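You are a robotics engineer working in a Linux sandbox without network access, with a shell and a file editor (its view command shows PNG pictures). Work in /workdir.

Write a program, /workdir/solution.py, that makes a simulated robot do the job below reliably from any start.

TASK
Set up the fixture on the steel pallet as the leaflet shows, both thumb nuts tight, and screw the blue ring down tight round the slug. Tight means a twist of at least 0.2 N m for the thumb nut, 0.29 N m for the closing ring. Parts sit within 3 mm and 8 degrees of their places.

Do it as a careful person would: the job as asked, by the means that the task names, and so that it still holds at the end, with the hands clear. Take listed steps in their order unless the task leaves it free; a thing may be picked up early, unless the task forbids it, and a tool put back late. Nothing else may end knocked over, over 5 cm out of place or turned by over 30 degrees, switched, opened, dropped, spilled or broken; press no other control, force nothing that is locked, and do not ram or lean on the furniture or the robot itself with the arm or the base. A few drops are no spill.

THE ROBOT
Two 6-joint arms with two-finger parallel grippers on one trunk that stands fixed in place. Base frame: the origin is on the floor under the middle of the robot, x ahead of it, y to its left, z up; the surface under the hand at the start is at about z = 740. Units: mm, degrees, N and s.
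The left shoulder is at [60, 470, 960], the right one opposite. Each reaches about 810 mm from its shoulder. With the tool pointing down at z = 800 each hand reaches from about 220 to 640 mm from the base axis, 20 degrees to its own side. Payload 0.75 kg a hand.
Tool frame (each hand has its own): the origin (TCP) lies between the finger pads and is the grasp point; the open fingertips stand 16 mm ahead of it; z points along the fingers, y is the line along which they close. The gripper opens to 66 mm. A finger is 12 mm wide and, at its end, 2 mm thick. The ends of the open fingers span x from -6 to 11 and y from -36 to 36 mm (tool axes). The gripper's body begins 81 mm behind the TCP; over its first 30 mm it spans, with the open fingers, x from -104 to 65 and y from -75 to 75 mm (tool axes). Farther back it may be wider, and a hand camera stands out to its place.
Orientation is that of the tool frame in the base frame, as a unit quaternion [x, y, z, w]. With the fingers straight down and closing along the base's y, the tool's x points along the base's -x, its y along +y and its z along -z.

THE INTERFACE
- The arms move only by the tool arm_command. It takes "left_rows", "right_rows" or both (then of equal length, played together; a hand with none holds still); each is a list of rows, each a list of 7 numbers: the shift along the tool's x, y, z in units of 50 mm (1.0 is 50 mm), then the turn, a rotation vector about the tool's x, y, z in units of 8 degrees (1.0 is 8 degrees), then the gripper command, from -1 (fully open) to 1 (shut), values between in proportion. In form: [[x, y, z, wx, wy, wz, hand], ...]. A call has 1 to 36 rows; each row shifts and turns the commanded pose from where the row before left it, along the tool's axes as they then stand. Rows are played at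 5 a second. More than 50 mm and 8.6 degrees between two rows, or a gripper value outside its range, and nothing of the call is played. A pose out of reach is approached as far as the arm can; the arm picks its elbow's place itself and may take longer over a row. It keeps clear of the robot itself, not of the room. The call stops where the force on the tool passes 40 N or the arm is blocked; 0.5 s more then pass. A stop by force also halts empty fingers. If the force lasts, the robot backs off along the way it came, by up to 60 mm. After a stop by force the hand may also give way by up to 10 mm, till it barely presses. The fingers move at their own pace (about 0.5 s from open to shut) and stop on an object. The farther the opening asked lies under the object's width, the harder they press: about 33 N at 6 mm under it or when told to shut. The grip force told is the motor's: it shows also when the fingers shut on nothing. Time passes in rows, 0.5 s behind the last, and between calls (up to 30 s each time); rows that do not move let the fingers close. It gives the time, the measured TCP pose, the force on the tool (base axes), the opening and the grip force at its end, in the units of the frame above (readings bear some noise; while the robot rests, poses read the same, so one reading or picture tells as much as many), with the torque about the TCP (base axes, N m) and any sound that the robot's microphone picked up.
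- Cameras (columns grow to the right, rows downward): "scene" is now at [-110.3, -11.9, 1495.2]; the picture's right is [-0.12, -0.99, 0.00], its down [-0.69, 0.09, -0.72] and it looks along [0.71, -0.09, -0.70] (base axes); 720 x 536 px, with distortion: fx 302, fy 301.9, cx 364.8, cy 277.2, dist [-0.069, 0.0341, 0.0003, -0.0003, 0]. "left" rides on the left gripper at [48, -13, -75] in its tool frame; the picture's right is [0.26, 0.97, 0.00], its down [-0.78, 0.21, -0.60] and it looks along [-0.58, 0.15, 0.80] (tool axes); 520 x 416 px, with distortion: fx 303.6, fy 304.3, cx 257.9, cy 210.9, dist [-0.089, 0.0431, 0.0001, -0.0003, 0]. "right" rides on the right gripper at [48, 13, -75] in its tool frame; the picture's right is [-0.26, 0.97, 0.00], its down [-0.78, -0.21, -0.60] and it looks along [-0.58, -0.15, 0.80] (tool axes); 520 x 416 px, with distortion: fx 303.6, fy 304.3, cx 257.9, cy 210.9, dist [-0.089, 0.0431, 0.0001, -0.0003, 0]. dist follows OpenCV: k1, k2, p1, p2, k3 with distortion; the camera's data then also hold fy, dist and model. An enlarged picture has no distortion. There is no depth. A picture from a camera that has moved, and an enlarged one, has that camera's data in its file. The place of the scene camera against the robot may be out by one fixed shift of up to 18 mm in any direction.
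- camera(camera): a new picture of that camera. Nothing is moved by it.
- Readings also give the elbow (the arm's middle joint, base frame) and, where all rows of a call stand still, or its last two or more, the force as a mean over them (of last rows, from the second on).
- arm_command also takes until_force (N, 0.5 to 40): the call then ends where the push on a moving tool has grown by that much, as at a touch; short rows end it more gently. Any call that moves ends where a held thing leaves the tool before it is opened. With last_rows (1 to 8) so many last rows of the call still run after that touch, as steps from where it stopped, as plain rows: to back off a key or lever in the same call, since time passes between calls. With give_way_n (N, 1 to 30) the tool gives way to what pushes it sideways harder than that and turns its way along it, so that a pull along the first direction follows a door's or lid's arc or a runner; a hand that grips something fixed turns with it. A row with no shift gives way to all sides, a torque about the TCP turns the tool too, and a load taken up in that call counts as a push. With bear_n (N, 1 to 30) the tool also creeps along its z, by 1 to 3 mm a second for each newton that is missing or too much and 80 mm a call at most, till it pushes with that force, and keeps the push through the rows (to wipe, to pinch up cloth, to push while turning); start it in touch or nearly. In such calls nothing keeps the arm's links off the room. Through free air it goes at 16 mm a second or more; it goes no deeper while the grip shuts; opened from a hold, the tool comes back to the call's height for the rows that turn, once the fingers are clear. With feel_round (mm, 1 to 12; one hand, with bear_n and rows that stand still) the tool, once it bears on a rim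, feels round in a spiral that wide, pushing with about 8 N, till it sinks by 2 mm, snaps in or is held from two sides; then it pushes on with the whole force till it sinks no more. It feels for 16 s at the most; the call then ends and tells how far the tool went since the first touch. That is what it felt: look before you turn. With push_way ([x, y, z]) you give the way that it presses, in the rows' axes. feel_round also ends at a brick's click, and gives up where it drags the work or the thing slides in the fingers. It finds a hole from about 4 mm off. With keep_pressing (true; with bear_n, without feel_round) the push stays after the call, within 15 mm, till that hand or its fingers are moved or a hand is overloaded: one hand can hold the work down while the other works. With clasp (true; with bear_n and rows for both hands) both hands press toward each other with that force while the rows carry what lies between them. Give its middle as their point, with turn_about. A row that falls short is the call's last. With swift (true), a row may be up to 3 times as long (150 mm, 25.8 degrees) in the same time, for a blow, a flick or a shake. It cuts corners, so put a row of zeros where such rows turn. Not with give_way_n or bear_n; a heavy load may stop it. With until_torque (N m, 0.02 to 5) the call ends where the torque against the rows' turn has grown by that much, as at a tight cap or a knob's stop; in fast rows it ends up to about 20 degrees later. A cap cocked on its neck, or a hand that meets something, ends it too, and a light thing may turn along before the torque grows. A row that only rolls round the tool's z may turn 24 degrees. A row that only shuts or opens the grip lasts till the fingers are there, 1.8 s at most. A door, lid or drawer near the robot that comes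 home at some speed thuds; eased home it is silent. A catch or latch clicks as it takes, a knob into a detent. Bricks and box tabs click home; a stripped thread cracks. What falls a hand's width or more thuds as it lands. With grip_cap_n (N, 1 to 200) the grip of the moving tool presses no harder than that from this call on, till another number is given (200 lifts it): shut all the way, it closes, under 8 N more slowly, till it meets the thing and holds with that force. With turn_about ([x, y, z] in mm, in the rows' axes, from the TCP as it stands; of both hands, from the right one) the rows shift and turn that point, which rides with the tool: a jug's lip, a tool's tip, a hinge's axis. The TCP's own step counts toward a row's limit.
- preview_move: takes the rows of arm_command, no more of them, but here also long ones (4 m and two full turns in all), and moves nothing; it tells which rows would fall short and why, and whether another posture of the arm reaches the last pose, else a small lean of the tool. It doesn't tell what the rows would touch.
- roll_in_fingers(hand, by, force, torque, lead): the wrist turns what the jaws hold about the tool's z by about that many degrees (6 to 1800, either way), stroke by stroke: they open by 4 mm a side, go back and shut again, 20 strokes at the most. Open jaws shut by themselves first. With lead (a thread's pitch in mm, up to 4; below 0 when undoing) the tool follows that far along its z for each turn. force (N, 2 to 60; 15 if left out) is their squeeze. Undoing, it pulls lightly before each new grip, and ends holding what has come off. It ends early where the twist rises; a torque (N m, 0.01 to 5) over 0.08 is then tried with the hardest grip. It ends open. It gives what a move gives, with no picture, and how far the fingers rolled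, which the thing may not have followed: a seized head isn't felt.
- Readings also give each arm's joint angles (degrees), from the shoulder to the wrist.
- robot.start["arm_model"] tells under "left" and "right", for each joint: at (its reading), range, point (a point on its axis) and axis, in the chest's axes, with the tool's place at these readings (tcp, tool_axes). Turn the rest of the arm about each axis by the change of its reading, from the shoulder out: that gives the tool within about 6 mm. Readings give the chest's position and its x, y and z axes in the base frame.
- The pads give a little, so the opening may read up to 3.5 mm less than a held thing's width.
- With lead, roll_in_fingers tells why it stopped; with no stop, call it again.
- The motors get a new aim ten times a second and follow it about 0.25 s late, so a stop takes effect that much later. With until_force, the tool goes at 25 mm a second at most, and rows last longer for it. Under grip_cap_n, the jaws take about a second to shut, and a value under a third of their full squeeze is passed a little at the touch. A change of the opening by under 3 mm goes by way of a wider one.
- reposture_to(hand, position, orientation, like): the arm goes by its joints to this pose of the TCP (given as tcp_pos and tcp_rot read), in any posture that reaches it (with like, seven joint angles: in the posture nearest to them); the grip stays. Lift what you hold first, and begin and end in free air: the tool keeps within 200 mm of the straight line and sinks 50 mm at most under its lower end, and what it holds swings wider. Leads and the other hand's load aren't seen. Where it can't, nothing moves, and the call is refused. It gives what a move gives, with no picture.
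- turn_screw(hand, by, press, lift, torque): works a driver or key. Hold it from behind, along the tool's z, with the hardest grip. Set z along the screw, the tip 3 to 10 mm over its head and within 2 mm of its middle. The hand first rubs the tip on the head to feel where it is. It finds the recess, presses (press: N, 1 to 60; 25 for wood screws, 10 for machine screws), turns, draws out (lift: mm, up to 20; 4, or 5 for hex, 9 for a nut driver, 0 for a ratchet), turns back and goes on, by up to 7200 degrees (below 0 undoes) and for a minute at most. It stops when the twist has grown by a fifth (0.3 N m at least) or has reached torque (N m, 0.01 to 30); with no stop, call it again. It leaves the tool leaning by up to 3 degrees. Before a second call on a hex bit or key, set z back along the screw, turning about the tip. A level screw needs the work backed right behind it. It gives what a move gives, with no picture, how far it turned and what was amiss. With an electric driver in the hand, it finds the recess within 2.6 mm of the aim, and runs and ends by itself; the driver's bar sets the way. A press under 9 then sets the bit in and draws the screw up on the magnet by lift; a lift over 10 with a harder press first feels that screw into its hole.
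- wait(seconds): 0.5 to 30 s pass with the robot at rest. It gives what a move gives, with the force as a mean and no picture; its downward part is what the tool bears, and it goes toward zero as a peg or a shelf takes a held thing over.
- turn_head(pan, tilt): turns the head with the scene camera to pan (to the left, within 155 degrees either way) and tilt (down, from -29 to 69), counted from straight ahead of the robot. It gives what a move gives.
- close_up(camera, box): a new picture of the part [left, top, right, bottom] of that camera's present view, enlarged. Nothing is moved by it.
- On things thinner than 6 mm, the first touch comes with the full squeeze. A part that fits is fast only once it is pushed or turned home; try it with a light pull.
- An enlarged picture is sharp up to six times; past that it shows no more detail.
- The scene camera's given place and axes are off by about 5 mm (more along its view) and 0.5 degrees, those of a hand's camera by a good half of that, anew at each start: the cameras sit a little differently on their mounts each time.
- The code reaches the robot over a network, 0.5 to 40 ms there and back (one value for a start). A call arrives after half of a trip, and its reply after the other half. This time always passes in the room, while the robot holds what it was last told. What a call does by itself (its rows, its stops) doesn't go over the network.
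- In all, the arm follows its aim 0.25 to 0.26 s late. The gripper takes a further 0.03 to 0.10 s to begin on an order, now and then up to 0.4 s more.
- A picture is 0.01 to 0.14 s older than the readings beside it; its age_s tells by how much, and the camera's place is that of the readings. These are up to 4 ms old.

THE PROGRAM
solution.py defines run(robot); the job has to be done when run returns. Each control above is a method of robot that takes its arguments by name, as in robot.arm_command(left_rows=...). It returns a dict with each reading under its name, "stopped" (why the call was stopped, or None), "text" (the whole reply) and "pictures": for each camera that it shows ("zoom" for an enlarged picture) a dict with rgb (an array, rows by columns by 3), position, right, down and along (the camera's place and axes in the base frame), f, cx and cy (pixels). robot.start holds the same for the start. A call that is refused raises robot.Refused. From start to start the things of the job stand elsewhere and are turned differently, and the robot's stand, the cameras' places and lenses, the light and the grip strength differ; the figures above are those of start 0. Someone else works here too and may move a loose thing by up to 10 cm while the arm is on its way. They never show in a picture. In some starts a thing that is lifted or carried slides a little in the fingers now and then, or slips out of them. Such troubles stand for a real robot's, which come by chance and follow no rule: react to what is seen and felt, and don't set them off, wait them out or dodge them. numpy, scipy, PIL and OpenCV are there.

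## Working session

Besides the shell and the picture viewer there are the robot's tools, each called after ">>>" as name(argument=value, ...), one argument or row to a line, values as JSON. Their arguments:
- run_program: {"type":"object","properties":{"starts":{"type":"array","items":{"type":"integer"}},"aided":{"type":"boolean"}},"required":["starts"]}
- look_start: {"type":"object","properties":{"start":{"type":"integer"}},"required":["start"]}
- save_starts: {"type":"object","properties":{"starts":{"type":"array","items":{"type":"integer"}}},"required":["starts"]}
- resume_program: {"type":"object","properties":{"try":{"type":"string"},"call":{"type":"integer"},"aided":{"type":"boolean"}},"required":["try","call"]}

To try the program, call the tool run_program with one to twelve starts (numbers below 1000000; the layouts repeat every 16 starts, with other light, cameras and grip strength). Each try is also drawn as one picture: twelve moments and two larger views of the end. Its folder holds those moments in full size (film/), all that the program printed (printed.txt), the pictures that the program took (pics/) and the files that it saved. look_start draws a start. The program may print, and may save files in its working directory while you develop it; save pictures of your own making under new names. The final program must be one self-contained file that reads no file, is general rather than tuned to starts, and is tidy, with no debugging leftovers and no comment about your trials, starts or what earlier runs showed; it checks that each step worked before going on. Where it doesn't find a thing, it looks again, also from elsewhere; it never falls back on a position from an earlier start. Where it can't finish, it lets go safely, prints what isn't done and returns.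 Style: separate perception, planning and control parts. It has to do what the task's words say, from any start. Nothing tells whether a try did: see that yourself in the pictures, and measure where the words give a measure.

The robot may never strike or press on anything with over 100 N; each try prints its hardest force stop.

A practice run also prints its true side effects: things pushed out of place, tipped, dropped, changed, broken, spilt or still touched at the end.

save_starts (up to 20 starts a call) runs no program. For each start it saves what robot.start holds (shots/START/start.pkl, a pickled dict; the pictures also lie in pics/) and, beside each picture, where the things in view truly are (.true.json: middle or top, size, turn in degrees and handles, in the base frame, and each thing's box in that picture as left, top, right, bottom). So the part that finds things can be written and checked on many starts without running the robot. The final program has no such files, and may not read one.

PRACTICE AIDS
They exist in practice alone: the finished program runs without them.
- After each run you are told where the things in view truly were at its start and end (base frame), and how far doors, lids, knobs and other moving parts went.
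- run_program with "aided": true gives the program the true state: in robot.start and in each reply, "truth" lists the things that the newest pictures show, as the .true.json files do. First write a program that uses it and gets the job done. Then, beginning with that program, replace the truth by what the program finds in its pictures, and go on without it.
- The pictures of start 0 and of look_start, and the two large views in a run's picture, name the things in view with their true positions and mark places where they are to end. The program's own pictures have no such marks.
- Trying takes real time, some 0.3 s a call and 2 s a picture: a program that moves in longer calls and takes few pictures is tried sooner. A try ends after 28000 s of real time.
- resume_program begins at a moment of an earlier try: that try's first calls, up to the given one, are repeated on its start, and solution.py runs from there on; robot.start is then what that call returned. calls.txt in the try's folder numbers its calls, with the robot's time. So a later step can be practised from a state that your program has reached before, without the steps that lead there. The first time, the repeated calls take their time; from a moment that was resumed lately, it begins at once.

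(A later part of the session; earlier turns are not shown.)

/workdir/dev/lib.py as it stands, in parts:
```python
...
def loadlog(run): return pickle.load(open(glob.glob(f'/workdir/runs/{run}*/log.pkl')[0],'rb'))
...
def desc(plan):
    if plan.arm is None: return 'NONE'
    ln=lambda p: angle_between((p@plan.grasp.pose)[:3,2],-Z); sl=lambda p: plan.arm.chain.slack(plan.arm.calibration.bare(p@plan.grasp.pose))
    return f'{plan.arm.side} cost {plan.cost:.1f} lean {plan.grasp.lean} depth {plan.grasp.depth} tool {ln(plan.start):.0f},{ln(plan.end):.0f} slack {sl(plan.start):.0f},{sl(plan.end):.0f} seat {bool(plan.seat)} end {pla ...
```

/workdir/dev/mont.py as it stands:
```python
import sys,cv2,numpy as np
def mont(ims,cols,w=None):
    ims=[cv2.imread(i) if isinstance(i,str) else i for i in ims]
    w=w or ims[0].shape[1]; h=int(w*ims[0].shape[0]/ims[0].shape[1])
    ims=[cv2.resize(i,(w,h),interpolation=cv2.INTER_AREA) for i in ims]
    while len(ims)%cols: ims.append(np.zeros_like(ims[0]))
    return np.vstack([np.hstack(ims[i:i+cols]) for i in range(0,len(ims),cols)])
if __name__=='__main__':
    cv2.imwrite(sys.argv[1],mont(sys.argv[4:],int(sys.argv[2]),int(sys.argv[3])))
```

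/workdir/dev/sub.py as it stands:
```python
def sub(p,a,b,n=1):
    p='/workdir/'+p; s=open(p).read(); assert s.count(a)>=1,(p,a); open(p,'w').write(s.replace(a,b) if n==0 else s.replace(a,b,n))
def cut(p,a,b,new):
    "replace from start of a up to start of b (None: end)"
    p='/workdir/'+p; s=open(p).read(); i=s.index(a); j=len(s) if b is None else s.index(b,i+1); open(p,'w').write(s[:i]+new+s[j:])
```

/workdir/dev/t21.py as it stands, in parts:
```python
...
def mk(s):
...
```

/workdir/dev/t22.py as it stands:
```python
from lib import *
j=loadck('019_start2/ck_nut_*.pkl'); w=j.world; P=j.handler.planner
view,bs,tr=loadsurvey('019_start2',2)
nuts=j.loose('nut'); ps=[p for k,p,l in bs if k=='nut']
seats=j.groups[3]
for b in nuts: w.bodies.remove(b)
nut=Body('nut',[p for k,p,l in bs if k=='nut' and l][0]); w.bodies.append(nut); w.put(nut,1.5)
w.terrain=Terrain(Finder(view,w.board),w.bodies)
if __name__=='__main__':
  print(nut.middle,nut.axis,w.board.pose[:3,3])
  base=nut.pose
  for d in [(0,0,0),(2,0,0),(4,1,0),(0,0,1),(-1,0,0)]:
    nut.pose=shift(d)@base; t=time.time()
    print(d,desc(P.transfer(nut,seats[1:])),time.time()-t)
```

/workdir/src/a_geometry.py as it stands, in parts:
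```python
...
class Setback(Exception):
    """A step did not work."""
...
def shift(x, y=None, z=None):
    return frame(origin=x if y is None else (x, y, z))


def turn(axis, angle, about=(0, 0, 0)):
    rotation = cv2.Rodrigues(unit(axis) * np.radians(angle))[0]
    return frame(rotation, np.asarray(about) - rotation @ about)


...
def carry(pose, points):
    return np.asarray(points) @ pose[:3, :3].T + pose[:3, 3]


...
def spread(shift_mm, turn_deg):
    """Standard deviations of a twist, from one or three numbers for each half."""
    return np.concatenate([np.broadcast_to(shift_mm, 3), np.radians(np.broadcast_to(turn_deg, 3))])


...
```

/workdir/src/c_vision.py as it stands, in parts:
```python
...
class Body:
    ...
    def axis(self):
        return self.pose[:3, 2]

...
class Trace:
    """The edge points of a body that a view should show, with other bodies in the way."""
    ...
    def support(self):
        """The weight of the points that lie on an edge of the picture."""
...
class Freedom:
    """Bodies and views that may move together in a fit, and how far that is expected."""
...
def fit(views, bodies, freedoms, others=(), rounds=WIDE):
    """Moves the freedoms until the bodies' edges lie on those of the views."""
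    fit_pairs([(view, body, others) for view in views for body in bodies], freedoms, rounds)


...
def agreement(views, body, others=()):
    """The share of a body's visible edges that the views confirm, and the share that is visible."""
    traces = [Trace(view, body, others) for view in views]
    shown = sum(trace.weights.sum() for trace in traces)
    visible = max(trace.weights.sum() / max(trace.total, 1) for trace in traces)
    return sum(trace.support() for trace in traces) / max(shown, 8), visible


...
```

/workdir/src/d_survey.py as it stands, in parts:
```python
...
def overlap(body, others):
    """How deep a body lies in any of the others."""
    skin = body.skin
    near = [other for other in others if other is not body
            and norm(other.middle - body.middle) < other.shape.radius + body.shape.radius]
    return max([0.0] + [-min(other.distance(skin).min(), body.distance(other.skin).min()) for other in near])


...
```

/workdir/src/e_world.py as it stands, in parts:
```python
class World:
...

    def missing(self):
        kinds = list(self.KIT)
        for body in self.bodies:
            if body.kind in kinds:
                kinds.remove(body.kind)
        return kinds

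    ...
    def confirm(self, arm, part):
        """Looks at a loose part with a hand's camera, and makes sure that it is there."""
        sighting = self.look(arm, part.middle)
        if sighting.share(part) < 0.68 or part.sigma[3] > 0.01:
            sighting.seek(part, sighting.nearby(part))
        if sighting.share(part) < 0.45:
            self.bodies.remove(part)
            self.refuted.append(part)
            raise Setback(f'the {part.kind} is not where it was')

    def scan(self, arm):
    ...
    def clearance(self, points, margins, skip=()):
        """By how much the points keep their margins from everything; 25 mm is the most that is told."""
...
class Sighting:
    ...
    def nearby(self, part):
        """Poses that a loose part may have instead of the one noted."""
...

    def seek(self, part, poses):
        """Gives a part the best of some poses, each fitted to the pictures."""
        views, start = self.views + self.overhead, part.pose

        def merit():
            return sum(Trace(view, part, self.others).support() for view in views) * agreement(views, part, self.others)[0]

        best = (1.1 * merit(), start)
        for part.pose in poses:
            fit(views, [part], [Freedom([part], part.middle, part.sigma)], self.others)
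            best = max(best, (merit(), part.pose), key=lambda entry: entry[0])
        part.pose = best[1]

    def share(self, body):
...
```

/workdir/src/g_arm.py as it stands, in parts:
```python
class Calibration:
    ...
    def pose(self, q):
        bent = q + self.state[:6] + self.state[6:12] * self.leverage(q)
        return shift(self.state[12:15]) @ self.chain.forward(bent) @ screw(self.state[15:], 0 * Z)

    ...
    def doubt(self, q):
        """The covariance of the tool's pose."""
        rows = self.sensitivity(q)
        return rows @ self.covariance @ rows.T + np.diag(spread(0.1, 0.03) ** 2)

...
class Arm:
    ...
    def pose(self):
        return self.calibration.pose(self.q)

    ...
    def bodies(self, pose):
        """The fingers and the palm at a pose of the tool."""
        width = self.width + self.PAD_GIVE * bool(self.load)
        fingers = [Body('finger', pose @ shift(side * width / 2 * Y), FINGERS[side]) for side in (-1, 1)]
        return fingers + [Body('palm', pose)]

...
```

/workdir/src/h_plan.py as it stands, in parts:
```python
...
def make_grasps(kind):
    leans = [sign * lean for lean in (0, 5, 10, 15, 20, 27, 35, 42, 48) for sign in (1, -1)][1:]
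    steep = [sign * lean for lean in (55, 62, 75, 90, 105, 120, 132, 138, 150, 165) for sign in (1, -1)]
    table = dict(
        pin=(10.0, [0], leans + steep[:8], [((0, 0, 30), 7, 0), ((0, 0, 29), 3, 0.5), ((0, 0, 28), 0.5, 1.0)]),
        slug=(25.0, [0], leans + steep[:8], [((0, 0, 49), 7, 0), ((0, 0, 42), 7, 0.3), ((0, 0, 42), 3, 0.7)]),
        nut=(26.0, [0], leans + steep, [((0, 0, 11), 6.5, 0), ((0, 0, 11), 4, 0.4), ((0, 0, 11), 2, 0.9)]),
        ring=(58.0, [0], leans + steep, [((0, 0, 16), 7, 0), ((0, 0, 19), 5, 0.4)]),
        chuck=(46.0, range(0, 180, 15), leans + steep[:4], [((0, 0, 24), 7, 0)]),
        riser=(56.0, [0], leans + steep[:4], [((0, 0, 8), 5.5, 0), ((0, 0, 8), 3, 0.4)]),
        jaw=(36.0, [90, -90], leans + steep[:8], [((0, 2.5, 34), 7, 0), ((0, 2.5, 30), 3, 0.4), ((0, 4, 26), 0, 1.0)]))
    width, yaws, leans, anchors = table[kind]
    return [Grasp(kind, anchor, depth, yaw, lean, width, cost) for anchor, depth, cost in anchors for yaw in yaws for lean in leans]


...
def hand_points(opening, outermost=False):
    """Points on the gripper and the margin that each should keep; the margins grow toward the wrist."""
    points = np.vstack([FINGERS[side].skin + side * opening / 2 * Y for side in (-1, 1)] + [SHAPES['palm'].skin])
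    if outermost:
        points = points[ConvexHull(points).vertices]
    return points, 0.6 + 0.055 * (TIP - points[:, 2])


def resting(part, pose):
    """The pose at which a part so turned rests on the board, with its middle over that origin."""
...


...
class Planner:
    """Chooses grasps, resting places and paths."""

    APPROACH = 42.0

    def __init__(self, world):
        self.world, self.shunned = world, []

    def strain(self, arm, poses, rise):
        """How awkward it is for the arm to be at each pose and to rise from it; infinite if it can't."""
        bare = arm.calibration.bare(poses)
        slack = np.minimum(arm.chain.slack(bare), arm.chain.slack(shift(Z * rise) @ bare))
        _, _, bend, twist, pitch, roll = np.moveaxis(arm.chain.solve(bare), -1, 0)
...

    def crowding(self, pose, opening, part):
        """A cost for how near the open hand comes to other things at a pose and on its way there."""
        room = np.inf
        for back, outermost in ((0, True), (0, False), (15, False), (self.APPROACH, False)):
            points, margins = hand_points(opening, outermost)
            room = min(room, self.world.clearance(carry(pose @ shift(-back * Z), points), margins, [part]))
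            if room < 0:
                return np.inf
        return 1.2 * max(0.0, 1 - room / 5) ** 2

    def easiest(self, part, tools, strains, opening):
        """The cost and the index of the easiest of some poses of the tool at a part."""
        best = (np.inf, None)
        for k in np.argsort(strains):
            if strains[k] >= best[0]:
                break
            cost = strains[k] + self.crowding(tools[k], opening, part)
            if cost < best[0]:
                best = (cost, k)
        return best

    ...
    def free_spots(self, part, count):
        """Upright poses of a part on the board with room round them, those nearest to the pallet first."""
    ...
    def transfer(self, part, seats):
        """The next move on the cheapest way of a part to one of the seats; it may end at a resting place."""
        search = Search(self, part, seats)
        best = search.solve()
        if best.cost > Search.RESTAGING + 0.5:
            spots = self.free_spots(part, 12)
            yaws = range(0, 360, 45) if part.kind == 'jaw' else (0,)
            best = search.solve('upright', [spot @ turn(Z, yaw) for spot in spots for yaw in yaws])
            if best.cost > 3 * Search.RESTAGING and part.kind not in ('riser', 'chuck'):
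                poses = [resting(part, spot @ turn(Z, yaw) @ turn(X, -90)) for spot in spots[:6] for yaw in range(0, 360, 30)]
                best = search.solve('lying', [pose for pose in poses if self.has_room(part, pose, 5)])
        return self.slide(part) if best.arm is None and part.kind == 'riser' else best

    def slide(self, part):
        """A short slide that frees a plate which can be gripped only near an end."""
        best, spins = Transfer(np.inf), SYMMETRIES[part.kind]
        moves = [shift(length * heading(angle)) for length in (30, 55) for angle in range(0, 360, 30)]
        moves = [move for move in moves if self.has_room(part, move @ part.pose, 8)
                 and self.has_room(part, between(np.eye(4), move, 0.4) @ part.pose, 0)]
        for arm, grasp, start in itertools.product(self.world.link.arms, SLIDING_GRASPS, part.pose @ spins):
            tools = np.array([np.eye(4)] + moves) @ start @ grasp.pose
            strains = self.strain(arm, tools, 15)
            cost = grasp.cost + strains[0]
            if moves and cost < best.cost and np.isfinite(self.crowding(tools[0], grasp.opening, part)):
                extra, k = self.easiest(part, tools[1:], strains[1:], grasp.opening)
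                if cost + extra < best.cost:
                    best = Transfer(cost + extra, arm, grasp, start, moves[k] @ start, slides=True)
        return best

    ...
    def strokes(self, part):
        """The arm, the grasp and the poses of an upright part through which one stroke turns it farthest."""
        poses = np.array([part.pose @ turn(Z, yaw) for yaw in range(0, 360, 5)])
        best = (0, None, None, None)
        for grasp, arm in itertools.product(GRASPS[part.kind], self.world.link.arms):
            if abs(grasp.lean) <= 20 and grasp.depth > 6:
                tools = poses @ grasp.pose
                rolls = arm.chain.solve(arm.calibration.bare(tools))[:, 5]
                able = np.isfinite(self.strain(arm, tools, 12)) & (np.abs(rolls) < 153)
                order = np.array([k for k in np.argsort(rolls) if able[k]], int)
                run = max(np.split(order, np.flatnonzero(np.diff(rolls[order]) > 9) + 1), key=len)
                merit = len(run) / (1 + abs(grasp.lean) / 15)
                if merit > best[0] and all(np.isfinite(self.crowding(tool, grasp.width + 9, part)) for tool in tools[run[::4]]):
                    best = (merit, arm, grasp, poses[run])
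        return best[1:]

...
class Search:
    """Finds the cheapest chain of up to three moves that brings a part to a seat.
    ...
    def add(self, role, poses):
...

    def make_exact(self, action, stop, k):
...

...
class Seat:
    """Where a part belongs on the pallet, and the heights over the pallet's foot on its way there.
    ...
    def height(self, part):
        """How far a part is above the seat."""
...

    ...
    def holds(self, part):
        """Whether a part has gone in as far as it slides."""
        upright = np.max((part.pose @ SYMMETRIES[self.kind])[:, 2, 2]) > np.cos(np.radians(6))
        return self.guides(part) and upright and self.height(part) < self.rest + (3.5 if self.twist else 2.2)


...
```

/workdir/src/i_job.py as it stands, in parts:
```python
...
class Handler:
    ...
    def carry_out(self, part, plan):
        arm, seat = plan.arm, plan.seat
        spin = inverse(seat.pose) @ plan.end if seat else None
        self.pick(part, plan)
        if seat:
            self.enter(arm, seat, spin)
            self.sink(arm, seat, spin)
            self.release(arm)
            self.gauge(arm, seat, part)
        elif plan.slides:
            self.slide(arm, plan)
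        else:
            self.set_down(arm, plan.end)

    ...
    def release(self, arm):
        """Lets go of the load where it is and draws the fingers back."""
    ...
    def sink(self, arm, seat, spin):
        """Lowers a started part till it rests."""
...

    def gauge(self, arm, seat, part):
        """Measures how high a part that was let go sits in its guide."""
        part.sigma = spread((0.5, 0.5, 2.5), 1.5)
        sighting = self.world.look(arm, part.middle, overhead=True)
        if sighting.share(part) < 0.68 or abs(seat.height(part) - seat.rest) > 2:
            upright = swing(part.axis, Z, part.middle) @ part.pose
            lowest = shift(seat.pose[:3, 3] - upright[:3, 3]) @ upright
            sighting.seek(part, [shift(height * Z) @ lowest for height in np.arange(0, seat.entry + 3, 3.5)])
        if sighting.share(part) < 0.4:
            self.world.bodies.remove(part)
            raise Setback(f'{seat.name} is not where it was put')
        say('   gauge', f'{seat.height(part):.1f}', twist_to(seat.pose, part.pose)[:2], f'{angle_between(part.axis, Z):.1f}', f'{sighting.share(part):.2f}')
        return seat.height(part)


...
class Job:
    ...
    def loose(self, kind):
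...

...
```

View /workdir/v/a.png

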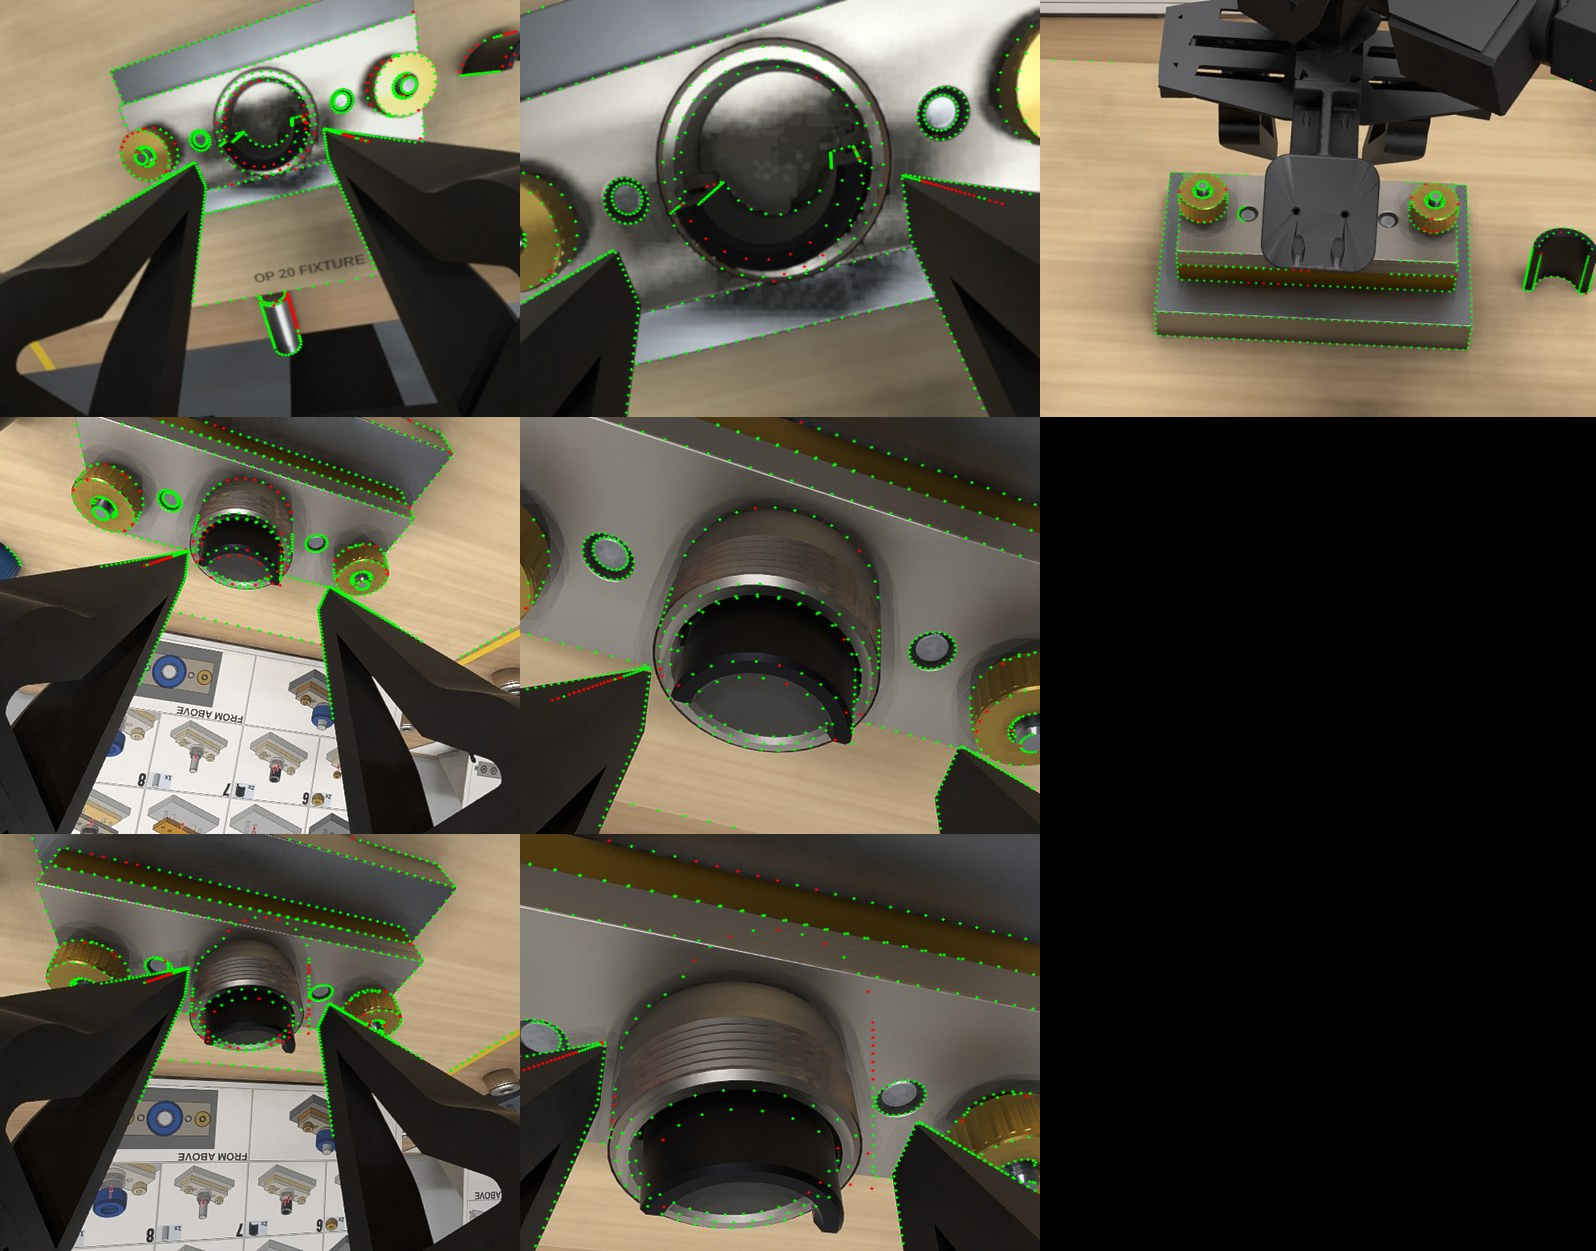

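```bash
cd /workdir; python3 - <<'E'
import sys; sys.path.insert(0,'dev')
from sub import *
cut('src/h_plan.py',"    def crowding(self, pose, opening, part):","    def easiest(",'''    def room(self, pose, opening, part):
        """How much room the open hand has to spare at a pose and on its way there."""
        room = np.inf
        for back, outermost in ((0, True), (0, False), (15, False), (self.APPROACH, False)):
            if room > -self.SQUEEZE:
                points, margins = hand_points(opening, outermost)
                room = min(room, self.world.clearance(carry(pose @ shift(-back * Z), points), margins, [part]))
        return room

    def crowding(self, pose, opening, part):
        """A cost for want of room; the hand gives up its margins only as a last resort."""
        room = self.room(pose, opening, part)
        return np.inf if room <= -self.SQUEEZE else 1.2 * max(0.0, 1 - room / 5) ** 2 + (room < 0) * (5 - 2 * room)

''')
sub('src/h_plan.py',"    APPROACH = 42.0\n","    APPROACH, SQUEEZE = 42.0, 2.0\n")
sub('src/h_plan.py',"cost < best.cost and np.isfinite(self.crowding(tools[0], grasp.opening, part)):","cost < best.cost and self.room(tools[0], grasp.opening, part) > 0:")
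sub('src/h_plan.py',"all(np.isfinite(self.crowding(tool, grasp.width + 9, part)) for tool","all(self.room(tool, grasp.width + 9, part) > 0 for tool")
sub('src/h_plan.py',"        return self.slide(part) if best.arm is None and part.kind == 'riser' else best","""        if part.kind == 'riser' and best.cost > 3 * Search.RESTAGING:
            slide = self.slide(part)
            return slide if slide.arm else best
        return best""")
sub('src/h_plan.py',"[((0, 0, 11), 6.5, 0), ((0, 0, 11), 4, 0.4), ((0, 0, 11), 2, 0.9)]","[((0, 0, 11), 6.5, 0), ((0, 0, 11), 4, 0.4), ((0, 0, 13), 4, 0.6), ((0, 0, 11), 2, 0.9)]")
sub('src/h_plan.py',"self.height(part) < self.rest + (3.5 if self.twist else 2.2)","self.height(part) < self.rest + 3.2")
sub('src/e_world.py',"""        def merit():
            return sum(Trace(view, part, self.others).support() for view in views) * agreement(views, part, self.others)[0]

        best = (1.1 * merit(), start)
        for part.pose in poses:
            fit(views, [part], [Freedom([part], part.middle, part.sigma)], self.others)
            best = max(best, (merit(), part.pose), key=lambda entry: entry[0])
""","""        def merit():
            return sum(Trace(view, part, self.others).support() for view in views) * agreement(views, part, self.others)[0]

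        best = (1.1 * merit(), start)
        for part.pose in poses:
            fit(views, [part], [Freedom([part], part.middle, part.sigma)], self.others)
            if overlap(part, [body for body in self.world.bodies if not Seat.nests(part, body)]) < 4:
                best = max(best, (merit(), part.pose), key=lambda entry: entry[0])
""")
E
sed -n 1,266p src/a_geometry.py | grep -n -E "def |class " | head -70; sed -n '/^class Shape/,/^class Body/p' src/a_geometry.py | head -120
```

```text
16:class Setback(Exception):
27:def unit(v):
32:def norm(v):
36:def frame(rotation=None, origin=(0, 0, 0)):
44:def shift(x, y=None, z=None):
48:def turn(axis, angle, about=(0, 0, 0)):
53:def inverse(pose):
57:def carry(pose, points):
61:def screw(twist, about):
67:def twist_to(start, end):
73:def between(start, end, share):
77:def gap(start, end):
83:def angle_between(a, b):
87:def swing(a, b, about=(0, 0, 0)):
95:def bearing(v):
99:def heading(angle):
103:def wrapped(angle, period=360.0):
107:def spread(shift_mm, turn_deg):
112:class Solid:
115:    def __init__(self, normals, offsets, bevel=0.4, centre=(0, 0), outer=None, inner=None):
119:    def distance(self, points):
129:    def _within(self, starts, ways, radius):
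136:    def blocks(self, starts, eye, grow):
154:class Shape:
161:    def __init__(self):
167:    def middle(self):
171:    def radius(self):
174:    def _add_edges(self, points, tangents, face_a, face_b, weight, hollow):
179:    def line(self, start, end, face_a, face_b, weight=1.0, step=2.5):
185:    def circle(self, radius, z, face_a, face_b, centre=(0, 0), weight=1.0, hollow=0, half_angle=180):
193:    def barrel(self, radius, low, high, centre=(0, 0), weight=1.0, half_angle=180):
197:    def tube(self, outer, low, high, inner=None, centre=(0, 0), bevel=0.4, cut=None):
213:    def hull(self, corners, bevel=0.4, step=5.0):
228:    def box(self, low, high, step=5.0):
231:    def slab(self, length, width, low, high, foot_weight=0.4, step=5.0):
242:    def outline(self, eye):
265:    def distance(self, points):
class Shape:
    """A rigid thing: solids that fill it, points on its skin and edges that cameras see.

    An edge point is a row of place, tangent, the normals of its two faces, a weight and a
    flag for hollow edges, which show only where both faces do.
    """

    def __init__(self):
        self.solids, self.barrels, self.deck = [], [], None
        self.edges = np.zeros((0, 14))
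        self.skin = np.zeros((0, 3))

    @property
    def middle(self):
        return (self.skin.min(0) + self.skin.max(0)) / 2

    @property
    def radius(self):
        return norm(self.skin.max(0) - self.skin.min(0)) / 2

    def _add_edges(self, points, tangents, face_a, face_b, weight, hollow):
        columns = [np.broadcast_to(c, points.shape) for c in (points, tangents, face_a, face_b)]
        extra = np.tile([weight, hollow], (len(points), 1))
        self.edges = np.vstack([self.edges, np.hstack(columns + [extra])])

    def line(self, start, end, face_a, face_b, weight=1.0, step=2.5):
        start, end = np.array(start, float), np.array(end, float)
        count = int(np.clip(round(norm(end - start) / step), 2, 45))
        shares = (np.arange(count)[:, None] + 0.5) / count
        self._add_edges(start + shares * (end - start), unit(end - start), face_a, face_b, weight, 0)

    def circle(self, radius, z, face_a, face_b, centre=(0, 0), weight=1.0, hollow=0, half_angle=180):
        """A level circle or arc; faces are given by their (outward, upward) normals."""
        count = int(np.clip(round(radius * 1.6), 24, 48) * half_angle / 180)
        angles = np.radians(((np.arange(count) + 0.5) / count * 2 - 1) * half_angle + 90)
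        out = np.stack([np.cos(angles), np.sin(angles), np.zeros(count)], 1)
        faces = [unit(out * face[0] + Z * face[1]) for face in (face_a, face_b)]
        self._add_edges(out * radius + (*centre, z), np.cross(Z, out), *faces, weight, hollow)

    def barrel(self, radius, low, high, centre=(0, 0), weight=1.0, half_angle=180):
        """A round wall, whose outline depends on where it is seen from."""
        self.barrels.append((radius, low, high, np.array(centre, float), weight, half_angle))

    def tube(self, outer, low, high, inner=None, centre=(0, 0), bevel=0.4, cut=None):
        """A round solid; with cut, only its part beyond that y."""
        normals, offsets = [Z, -Z], [high, -low]
        if cut is not None:
            normals, offsets = normals + [-Y], offsets + [-cut]
        self.solids.append(Solid(normals, offsets, bevel, centre, outer, inner))
        levels = np.linspace(low, high, int((high - low) / 5) + 2)
        rings = [(outer, z) for z in levels]
        rings += [(r, z) for r in np.arange(inner or 0.1, outer - 2, 5) for z in (low, high)]
        for radius, z in rings:
            angles = np.linspace(0, 2 * np.pi, max(int(radius * 0.4 + 1) * 4, 8), endpoint=False)
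            points = np.stack([np.cos(angles), np.sin(angles), 0 * angles], 1) * radius + (*centre, z)
            if cut is not None:
                points[:, 1] = np.maximum(points[:, 1], cut)
            self.skin = np.vstack([self.skin, points])

    def hull(self, corners, bevel=0.4, step=5.0):
        """A convex solid round the given corners."""
        corners = np.array(corners, float)
        hull = ConvexHull(corners)
        planes = np.unique(hull.equations.round(6), axis=0)
        self.solids.append(Solid(planes[:, :3], -planes[:, 3], bevel))
        skin = [corners]
        for a, b, c in corners[hull.simplices]:
            count = int(max(norm(b - a), norm(c - a), norm(c - b)) / step) + 1
            i, j = np.triu_indices(count + 1)
            skin.append(a + np.outer(i / count, b - a) + np.outer((count - j) / count, c - a))
        skin = np.vstack(skin)
        keep = np.unique(np.round(skin / step), axis=0, return_index=True)[1]
        self.skin = np.vstack([self.skin, corners, skin[keep]])

    def box(self, low, high, step=5.0):
        self.hull(list(itertools.product(*zip(low, high))), step=step)

    def slab(self, length, width, low, high, foot_weight=0.4, step=5.0):
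        """A box on the origin with its edges."""
        half = np.array([length / 2, width / 2, 0])
        self.box(-half + Z * low, half + Z * high, step)
        self.deck = high
        for side, along in ((X, Y), (Y, -X), (-X, -Y), (-Y, X)):
            start, end = (side - along) * half, (side + along) * half
            self.line(start + Z * high, end + Z * high, Z, side, step=step * 0.8)
            self.line(start + Z * low, end + Z * low, -Z, side, foot_weight, step * 0.8)
            self.line(end + Z * low, end + Z * high, side, along, foot_weight, step * 0.8)

    def outline(self, eye):
        """Points, tangents and weights of the edges that face an eye given in the shape's frame."""
        to_eye = unit(eye - self.edges[:, :3])
        sees_a = (to_eye * self.edges[:, 6:9]).sum(1) > 0.05
        sees_b = (to_eye * self.edges[:, 9:12]).sum(1) > 0.05
        shown = self.edges[np.where(self.edges[:, 13] > 0, sees_a & sees_b, sees_a | sees_b)]
        rows = [shown[:, [0, 1, 2, 3, 4, 5, 12]]]
        for radius, low, high, centre, weight, half_angle in self.barrels:
            away = eye[:2] - centre
            if norm(away) < radius * 1.05:
                continue
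            count = max(int((high - low) / 2), 3)
            levels = low + (np.arange(count) + 0.5) / count * (high - low)
            for sign in (-1, 1):
                angle = bearing(away) + sign * np.degrees(np.arccos(radius / norm(away)))
                if abs(wrapped(angle - 90)) <= half_angle:
                    x, y = centre + radius * heading(angle)[:2]
                    rows.append([[x, y, z, 0, 0, 1, weight] for z in levels])
        rows = np.vstack(rows)
        for solid in self.solids:
            rows = rows[~solid.blocks(rows[:, :3], eye, -solid.bevel)]
        return rows[:, :3], rows[:, 3:6], rows[:, 6]

    def distance(self, points):
        return np.min([solid.distance(points) for solid in self.solids], axis=0)
```

```bash
cd /workdir; python3 - <<'E'
import sys; sys.path.insert(0,'dev')
from sub import *
sub('src/e_world.py',"            if overlap(part, [body for body in self.world.bodies if not Seat.nests(part, body)]) < 4:\n","            if overlap(part, self.world.bodies) < deepest:\n")
sub('src/e_world.py','''    def seek(self, part, poses):
        """Gives a part the best of some poses, each fitted to the pictures."""''','''    def seek(self, part, poses, deepest=np.inf):
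        """Gives a part the best of some poses, each fitted to the pictures, that lie no deeper than this in other things."""''')
sub('src/e_world.py',"sighting.seek(part, sighting.nearby(part))","sighting.seek(part, sighting.nearby(part), max(4.0, overlap(part, self.bodies) + 1))")
sub('src/i_job.py',"""            self.sink(arm, seat, spin)
            self.release(arm)
            self.gauge(arm, seat, part)
""","""            self.sink(arm, seat, spin)
            self.release(arm)
            self.gauge(arm, seat, part, 1.0 if seat.height(part) < seat.rest + 1.2 else 2.5)
""")
sub('src/i_job.py','''    def gauge(self, arm, seat, part):
        """Measures how high a part that was let go sits in its guide."""
        part.sigma = spread((0.5, 0.5, 2.5), 1.5)''','''    def gauge(self, arm, seat, part, doubt=2.5):
        """Measures how high a part that was let go sits in its guide, where it is known within the doubt."""
        part.sigma = spread((0.5, 0.5, doubt), 1.5)''')
sub('src/i_job.py',"""            self.world.bodies.remove(part)
            raise Setback(f'no hand can take the {kind}')""","""            self.world.refute(part)
            raise Setback(f'no hand can take the {kind}')""")
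sub('src/e_world.py',"""            self.bodies.remove(part)
            self.refuted.append(part)
            raise Setback(f'the {part.kind} is not where it was')
""","""            self.refute(part)
            raise Setback(f'the {part.kind} is not where it was')
""")
sub('src/e_world.py',"""    def missing(self):""",'''    def refute(self, body):
        """Forgets a part, and makes the next survey doubt its pose."""
        self.bodies.remove(body)
        self.refuted.append(body)

    def missing(self):''')
E
cd dev; python3 t22.py; ls /tmp/world*.pkl | wc -l; (python3 t21.py 0 1 2 3 4 5 6 7 > /tmp/a.txt & python3 t21.py 8 9 10 11 12 13 14 15 > /tmp/b.txt; wait; cat /tmp/a.txt /tmp/b.txt)
```

```text
[ 617.49 -309.17  751.6 ] [0.64 0.28 0.71] [457.67 -49.68 758.  ]
(0, 0, 0) right cost 12.8 lean 48 depth 4 tool 13,48 slack 16,56 seat True end [448.63  12.45 806.  ] [-0.  0.  1.] 1.7783620357513428
(2, 0, 0) right cost 5.8 lean 48 depth 4 tool 13,48 slack 14,56 seat True end [448.63  12.45 806.  ] [-0.  0.  1.] 0.6207361221313477
(4, 1, 0) right cost 5.7 lean 48 depth 4 tool 13,48 slack 11,56 seat True end [448.63  12.45 806.  ] [-0.  0.  1.] 0.632408618927002
(0, 0, 1) right cost 6.2 lean 48 depth 4 tool 13,48 slack 16,56 seat True end [448.63  12.45 806.  ] [-0.  0.  1.] 0.6255302429199219
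(-1, 0, 0) right cost 13.5 lean 48 depth 4 tool 13,48 slack 17,56 seat True end [448.63  12.45 806.  ] [-0.  0.  1.] 1.7472469806671143
16
0 4s pin:r0.0(0,0) pin:l0.6(10,10) riser:l2.1(20,20) chuck:l1.2(8,20) nut:r0.2(0,0) [r0/305] nut:r0.7(5,5) [l0/305] jaw:r0.4(0,0) jaw:r0.8(0,0) slug:r0.9(15,15) ring:r0.5(25,0) [r0/305]
1 6s pin:r0.2(5,5) pin:r0.9(20,20) riser:l1.9(15,15) chuck:l0.8(20,20) nut:r0.1(0,0) [r0/305] nut:r2.0(27,27) [l0/305] jaw:r1.8(15,15) jaw:r2.0(20,20) slug:r9.8(4,0)>t90 slug:r4.1(48,42) ring:r0.5(15,15) [r-10/125]
2 8s pin:r0.1(0,0) pin:r0.3(10,10) riser:l3.1(27,27) chuck:l1.5(20,20) nut:r0.2(2,0) [r0/305] nut:r6.6(6,48) [l-5/135] jaw:r0.7(5,5) jaw:r1.0(5,5) slug:r7.9(34,47)>t8 slug:r0.4(5,5) ring:r0.1(5,5) [r0/310]
3 5s pin:l0.0(0,0) pin:r1.2(27,27) riser:l0.8(13,0) chuck:l0.3(10,10) nut:r0.1(0,0) [l0/305] nut:r2.2(27,27) [l0/305] jaw:r2.6(27,27) jaw:r3.1(20,20) slug:l0.1(0,0) ring:l0.0(0,0) [l0/305]
4 10s pin:l0.1(0,0) pin:l0.3(10,10) riser:l0.6(0,0) chuck:l3.5(21,42) nut:r0.9(10,10) [r-10/135] nut:r4.4(35,35) [l0/310] jaw:r2.8(0,0)> jaw:l0.6(0,0) jaw:r3.0(0,0)> jaw:l0.7(5,5) slug:l0.3(5,5) ring:r1.4(27,27) [l0/305]
5 6s pin:l0.0(0,0) pin:l0.7(15,15) riser:l0.6(0,0) chuck:l0.0(0,0) nut:l1.2(16,15) [l0/305] nut:r1.4(20,20) [l0/310] jaw:l2.8(20,20) jaw:r3.0(10,10)> jaw:l0.4(0,0) slug:r2.3(0,0)> slug:l0.1(0,0) ring:l1.0(20,20) [l0/305]
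6 3s pin:r0.1(5,5) pin:r0.8(15,15) riser:l1.5(15,15) chuck:l0.8(20,20) nut:r0.1(0,0) [r0/310] nut:r0.3(5,5) [l0/305] jaw:r0.4(0,0) jaw:r0.8(0,0) slug:r0.3(5,5) ring:r3.1(19,42) [r0/310]
7 3s pin:l0.2(5,5) pin:l1.8(20,20) riser:l1.6(6,15) chuck:l0.5(15,15) nut:r0.1(0,0) [r0/305] nut:r0.5(5,5) [l0/305] jaw:r0.4(0,0) jaw:r0.8(0,0) slug:r0.1(0,0) ring:r1.9(12,27) [r0/305]
8 11s pin:r0.0(0,0) pin:r0.7(15,15) riser:l6.4(31,5)> riser:r1.2(0,0) chuck:l3.1(25,42) nut:r0.1(0,0) [r0/305] nut:l1.2(20,20) [r0/305] jaw:r0.4(0,0) jaw:r0.8(0,0) slug:r9.4(15,15)>t90 slug:r4.4(48,42) ring:r0.0(0,0) [r0/305]
9 3s pin:l0.2(5,5) pin:l0.9(20,20) riser:l1.3(15,15) chuck:l0.6(15,15) nut:l0.1(0,0) [l0/305] nut:r0.1(0,0) [r0/305] jaw:r1.9(20,20) jaw:r2.1(20,20) slug:r1.0(15,15) ring:r0.8(20,20) [l-10/125]
10 4s pin:l0.4(10,10) pin:l1.5(20,20) riser:l1.9(15,15) chuck:l0.7(15,15) nut:r0.2(0,0) [r0/305] nut:r2.1(27,27) [l0/305] jaw:r2.1(20,20) jaw:r2.4(20,20) slug:r1.2(15,15) ring:r9.5(43,45)>t30 ring:r0.6(15,15) [l-20/135]
11 6s pin:l0.0(0,0) pin:l0.5(10,10) riser:l0.6(0,0) chuck:l0.1(0,0) nut:l1.0(5,5) [l0/310] nut:r2.3(0,0)> nut:l0.1(0,0) [l0/305] jaw:l0.5(0,0) jaw:r2.7(0,0)> jaw:l0.4(0,0) slug:l0.1(0,0) ring:l1.5(27,27) [l0/310]
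12 3s pin:r0.0(0,0) pin:r0.3(10,10) riser:l2.2(28,20) chuck:l1.9(27,27) nut:r0.1(0,0) [r0/305] nut:r0.5(5,5) [l0/310] jaw:r0.4(0,0) jaw:r0.8(0,0) slug:r0.1(0,0) ring:r0.5(15,15) [r0/305]
13 8s pin:l0.0(0,0) pin:l0.0(0,0) riser:l0.5(0,0) chuck:l0.1(0,0) nut:r1.2(20,20) [l0/305] nut:l7.3(25,42)>t20 nut:l0.1(0,0) [l0/305] jaw:r2.7(27,27) jaw:r2.8(0,0)> jaw:l0.5(0,0) slug:r1.2(20,20) ring:r1.5(3,27) [l0/305]
14 7s pin:l0.0(0,0) pin:l0.1(0,0) riser:l0.4(0,0) chuck:l1.3(27,27) nut:r0.1(0,0) [l0/305] nut:NONE[ 414. -266.  749.] jaw:r2.4(20,20) jaw:r2.8(20,20) slug:l0.3(0,0) ring:r0.6(15,15) [l0/305]
15 6s pin:l0.2(5,5) pin:l0.8(20,20) riser:l0.9(0,0)> riser:l1.3(10,10) chuck:l0.4(10,10) nut:r0.1(0,0) [r0/310] nut:r2.1(27,27) [l0/305] jaw:r1.8(15,15) jaw:r2.0(15,15) slug:r0.9(15,15) ring:l2.8(35,35) [l-10/135]
```

```bash
cd /workdir; grep -A45 "PLAN nut" runs/019_start14/log.txt | grep -E "PLAN|look|SETB|enter|sink" | sed -n '/416\|41[0-9]\./,$p' | cut -c1-200 | head -40; python3 - <<'E'
import sys; sys.path.insert(0,'/workdir/dev')
from lib import *
d=loadlog('019_start14')
last=None
for n,t in d['truth']:
    if 'thumb' in t['name'] and t['centre'][2]<800:
        k=(tuple(t['centre']),t['tilt'])
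        if k!=last and abs(t['centre'][0]-352)>2: print(n,k); last=k
E
```

```text
PLAN nut right cost 16.01 lean -138 depth 2 seat False [ 413.82 -265.49  748.52] [ 0.03  0.02 -1.  ] [485.4   38.54 771.  ] [-0.  1.  0.]
   look34 c281 t375 r d [ 0.1  0.2 -0.5 -0.  -0.1 -0.1] q0.73 nut0.76 0.3s
   look35 c284 t378 r d [ 0.1  0.1  0.1 -0.  -0.  -0. ] q0.78 nut0.83 0.2s
   look36 c293 t391 r d [-0.5 -0.  -1.3 -0.2  0.3 -0. ] q0.79 nut0.82 hold [ 0.3 -0.3 -0.   0.3 -3.4  0. ] 0.7s
PLAN nut left cost 5.59 lean -48 depth 4 seat True [479.07  43.3  771.  ] [-0.  1.  0.] [396.15 108.16 806.  ] [-0. -0.  1.]
   look37 c304 t410 l d [ 2.1  0.3  0.5 -0.5 -0.1  0.1] q0.78 nut0.77 0.8s
   look38 c307 t414 l d [ 0.3 -0.   0.2 -0.  -0.   0. ] q0.77 nut0.81 0.4s
   look39 c314 t428 l d [ 0.2 -0.5 -0.8 -0.  -0.1  0. ] q0.78 nut0.82 hold [-0.3  0.3  1.  -0.2 -0.5  0.4] 1.0s
   look40 c318 t431 l d [ 0.1  0.1 -0.  -0.   0.   0. ] q0.79 nut0.82 hold [-0.1  0.   0.2 -0.  -0.1  0.1] 0.8s
   enter nut miss 0.5 from 3.2 to -7.2 [-0.3   0.06] [ 3.2 -2.   1.4]
   sink nut 7.5 [ 0.14 -0.05] [-3.6  1.5  3.3]
   look41 c327 t440 l d [ 0.   0.2  0.  -0.   0.  -0. ] q0.78 pin0.37 nut0.82 0.7s
   look42 c332 t452 l d [-0.5 -1.1  0.8 -0.1  0.2 -0. ] q0.81 pin0.66 nut0.76 0.8s
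   look43 c336 t455 l d [ 0.2 -0.  -0.2 -0.  -0.   0. ] q0.83 pin0.68 nut0.84 0.6s
   look44 c349 t483 l d [ 0.1  0.1 -0.  -0.   0.  -0. ] q0.84 pin0.72 nut0.86 0.7s
   look45 c362 t510 l d [-0.   0.1  0.1  0.   0.   0.1] q0.85 pin0.71 nut0.85 0.6s
   look46 c377 t542 l d [-0.  -0.1  0.1 -0.   0.  -0.1] q0.85 pin0.69 nut0.89 0.6s
   look47 c392 t565 l d [-0.   0.  -0.1  0.   0.   0. ] q0.86 pin0.71 nut0.84 0.6s
1 ((417.0, -262.0, 748.0), 180)
289 ((417.0, -264.0, 749.0), 179)
290 ((483.0, 53.0, 789.0), 87)
294 ((482.0, 49.0, 779.0), 88)
295 ((481.0, 47.0, 773.0), 89)
296 ((481.0, 47.0, 771.0), 89)
297 ((483.0, 47.0, 771.0), 90)
299 ((482.0, 47.0, 771.0), 90)
```

```bash
cd /workdir/dev; cat > t23.py <<'E'
from t21 import *
job=mk(14); w=job.world; P=job.handler.planner
for seats in job.groups[:3]:
    for x in seats:
        p=job.loose(x.kind)[0]; p.pose=x.pose; p.loose=False; x.part=p
seats=job.groups[3]; nuts=sorted(job.loose('nut'),key=lambda b:b.axis[2]); nut=nuts[0]
print(nut.middle,nut.axis)
for k in (0,1):
    nuts[1].pose=seats[k].pose; nuts[1].loose=False
    print(k,desc(P.transfer(nut,[seats[1-k]])))
    s=Search(P,nut,[seats[1-k]])
    for i,(arm,g) in enumerate(s.holds):
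        if np.isfinite(s.costs[0,0,i]):
            c=s.costs[0,0,i]; s.make_exact(0,0,i)
            if abs(g.lean)<160: print('  pick',arm.side,g.lean,g.depth,g.pose[2,3].round(1),c.round(1),s.costs[0,0,i].round(1),end=';')
    print()
    spots=P.free_spots(nut,12); print([p[:2,3].round() for p in spots])
    poses = [resting(nut, spot @ turn(Z, yaw) @ turn(X, -90)) for spot in spots[:6] for yaw in range(0, 360, 30)]
    s.add('lying',poses)
    for i,(arm,g) in enumerate(s.holds):
        if g.lean in (138,-138,132,-132,48,-48,42,-42): print('  lie',arm.side,g.lean,g.depth,np.isfinite(s.costs[1,2:,i]).sum(),s.costs[1,1,i].round(1),end=';')
    print()
E
python3 t23.py
```

```text
[ 413.95 -265.75  748.76] [ 0.02 -0.01 -1.  ]
0 NONE
  pick right -138 4 2.4 0.5 1.5;  pick right -150 4 0.9 0.2 1.2;  pick right -138 2 0.9 0.5 0.9;  pick right 150 2 -1.4 0.9 2.0;  pick right -150 2 -0.9 0.2 0.6;
[array([305.,  47.]), array([305., -13.]), array([305., 107.]), array([305., -73.]), array([305., 167.]), array([485.,  47.]), array([365., 187.]), array([485., -13.]), array([485., 107.]), array([ 346., -113.]), array([425., 187.]), array([445., -93.])]
  lie left 42 6.5 25 0.8;  lie left -42 6.5 0 1.2;  lie left 48 6.5 34 1.0;  lie left -48 6.5 44 1.4;  lie left 132 6.5 45 inf;  lie left -132 6.5 34 inf;  lie left 138 6.5 0 inf;  lie left -138 6.5 26 inf;  lie left 42 4 25 0.8;  lie left -42 4 27 1.1;  lie left 48 4 34 1.0;  lie left -48 4 44 1.4;  lie left 132 4 45 inf;  lie left -132 4 34 inf;  lie left 138 4 28 inf;  lie left -138 4 26 inf;  lie left 42 4 25 0.8;  lie left -42 4 27 1.1;  lie left 48 4 34 1.0;  lie left -48 4 44 1.4;  lie left 132 4 45 inf;  lie left -132 4 34 inf;  lie left 138 4 28 inf;  lie left -138 4 26 inf;  lie left 42 2 34 0.8;  lie left -42 2 27 1.1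;  lie left 48 2 44 1.0;  lie left -48 2 44 1.4;  lie left 132 2 45 inf;  lie left -132 2 44 inf;  lie left 138 2 28 inf;  lie left -138 2 36 inf;  lie right 42 6.5 17 1.2;  lie right -42 6.5 0 0.7;  lie right 48 6.5 22 1.5;  lie right -48 6.5 35 1.4;  lie right 132 6.5 36 inf;  lie right -132 6.5 21 inf;  lie right 138 6.5 0 inf;  lie right -138 6.5 18 inf;  lie right 42 4 17 1.2;  lie right -42 4 17 0.7;  lie right 48 4 22 1.5;  lie right -48 4 35 1.4;  lie right 132 4 36 inf;  lie right -132 4 22 inf;  lie right 138 4 18 inf;  lie right -138 4 18 inf;  lie right 42 4 17 1.2;  lie right -42 4 17 0.7;  lie right 48 4 22 1.5;  lie right -48 4 34 1.4;  lie right 132 4 36 inf;  lie right -132 4 21 inf;  lie right 138 4 18 inf;  lie right -138 4 19 inf;  lie right 42 2 27 1.2;  lie right -42 2 17 0.7;  lie right 48 2 34 1.5;  lie right -48 2 35 1.4;  lie right 132 2 35 inf;  lie right -132 2 34 inf;  lie right 138 2 18 inf;  lie right -138 2 27 inf;
1 right cost 15.6 lean -138 depth 2 tool 41,48 slack 37,20 seat False end [485.23  38.57 771.  ] [-0.  1.  0.]
  pick right -138 4 2.4 0.5 1.5;  pick right -150 4 0.9 0.2 1.2;  pick right -138 2 0.9 0.5 0.9;  pick right 150 2 -1.4 0.9 2.0;  pick right -150 2 -0.9 0.2 0.6;
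[array([305.,  47.]), array([305., -13.]), array([305., 107.]), array([305., -73.]), array([305., 167.]), array([485.,  47.]), array([365., 187.]), array([485., -13.]), array([485., 107.]), array([ 346., -113.]), array([425., 187.]), array([445., -93.])]
  lie left 42 6.5 25 1.1;  lie left -42 6.5 0 1.2;  lie left 48 6.5 34 1.3;  lie left -48 6.5 44 1.5;  lie left 132 6.5 45 inf;  lie left -132 6.5 34 inf;  lie left 138 6.5 0 inf;  lie left -138 6.5 26 inf;  lie left 42 4 25 1.1;  lie left -42 4 27 1.2;  lie left 48 4 34 1.3;  lie left -48 4 44 1.5;  lie left 132 4 45 inf;  lie left -132 4 34 inf;  lie left 138 4 28 inf;  lie left -138 4 26 inf;  lie left 42 4 25 1.1;  lie left -42 4 27 1.2;  lie left 48 4 34 1.3;  lie left -48 4 44 1.5;  lie left 132 4 45 inf;  lie left -132 4 34 inf;  lie left 138 4 28 inf;  lie left -138 4 26 inf;  lie left 42 2 34 1.1;  lie left -42 2 27 1.2;  lie left 48 2 44 1.3;  lie left -48 2 44 1.5;  lie left 132 2 45 inf;  lie left -132 2 44 inf;  lie left 138 2 28 inf;  lie left -138 2 36 inf;  lie right 42 6.5 17 1.0;  lie right -42 6.5 0 1.2;  lie right 48 6.5 22 1.3;  lie right -48 6.5 35 1.4;  lie right 132 6.5 36 inf;  lie right -132 6.5 21 inf;  lie right 138 6.5 0 inf;  lie right -138 6.5 18 inf;  lie right 42 4 17 1.0;  lie right -42 4 17 1.2;  lie right 48 4 22 1.3;  lie right -48 4 35 1.4;  lie right 132 4 36 inf;  lie right -132 4 22 inf;  lie right 138 4 18 inf;  lie right -138 4 18 inf;  lie right 42 4 17 1.0;  lie right -42 4 17 1.2;  lie right 48 4 22 1.2;  lie right -48 4 34 1.4;  lie right 132 4 36 inf;  lie right -132 4 21 inf;  lie right 138 4 18 inf;  lie right -138 4 19 inf;  lie right 42 2 27 1.0;  lie right -42 2 17 1.2;  lie right 48 2 34 1.3;  lie right -48 2 35 1.4;  lie right 132 2 35 inf;  lie right -132 2 34 inf;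  lie right 138 2 18 inf;  lie right -138 2 27 inf;
```

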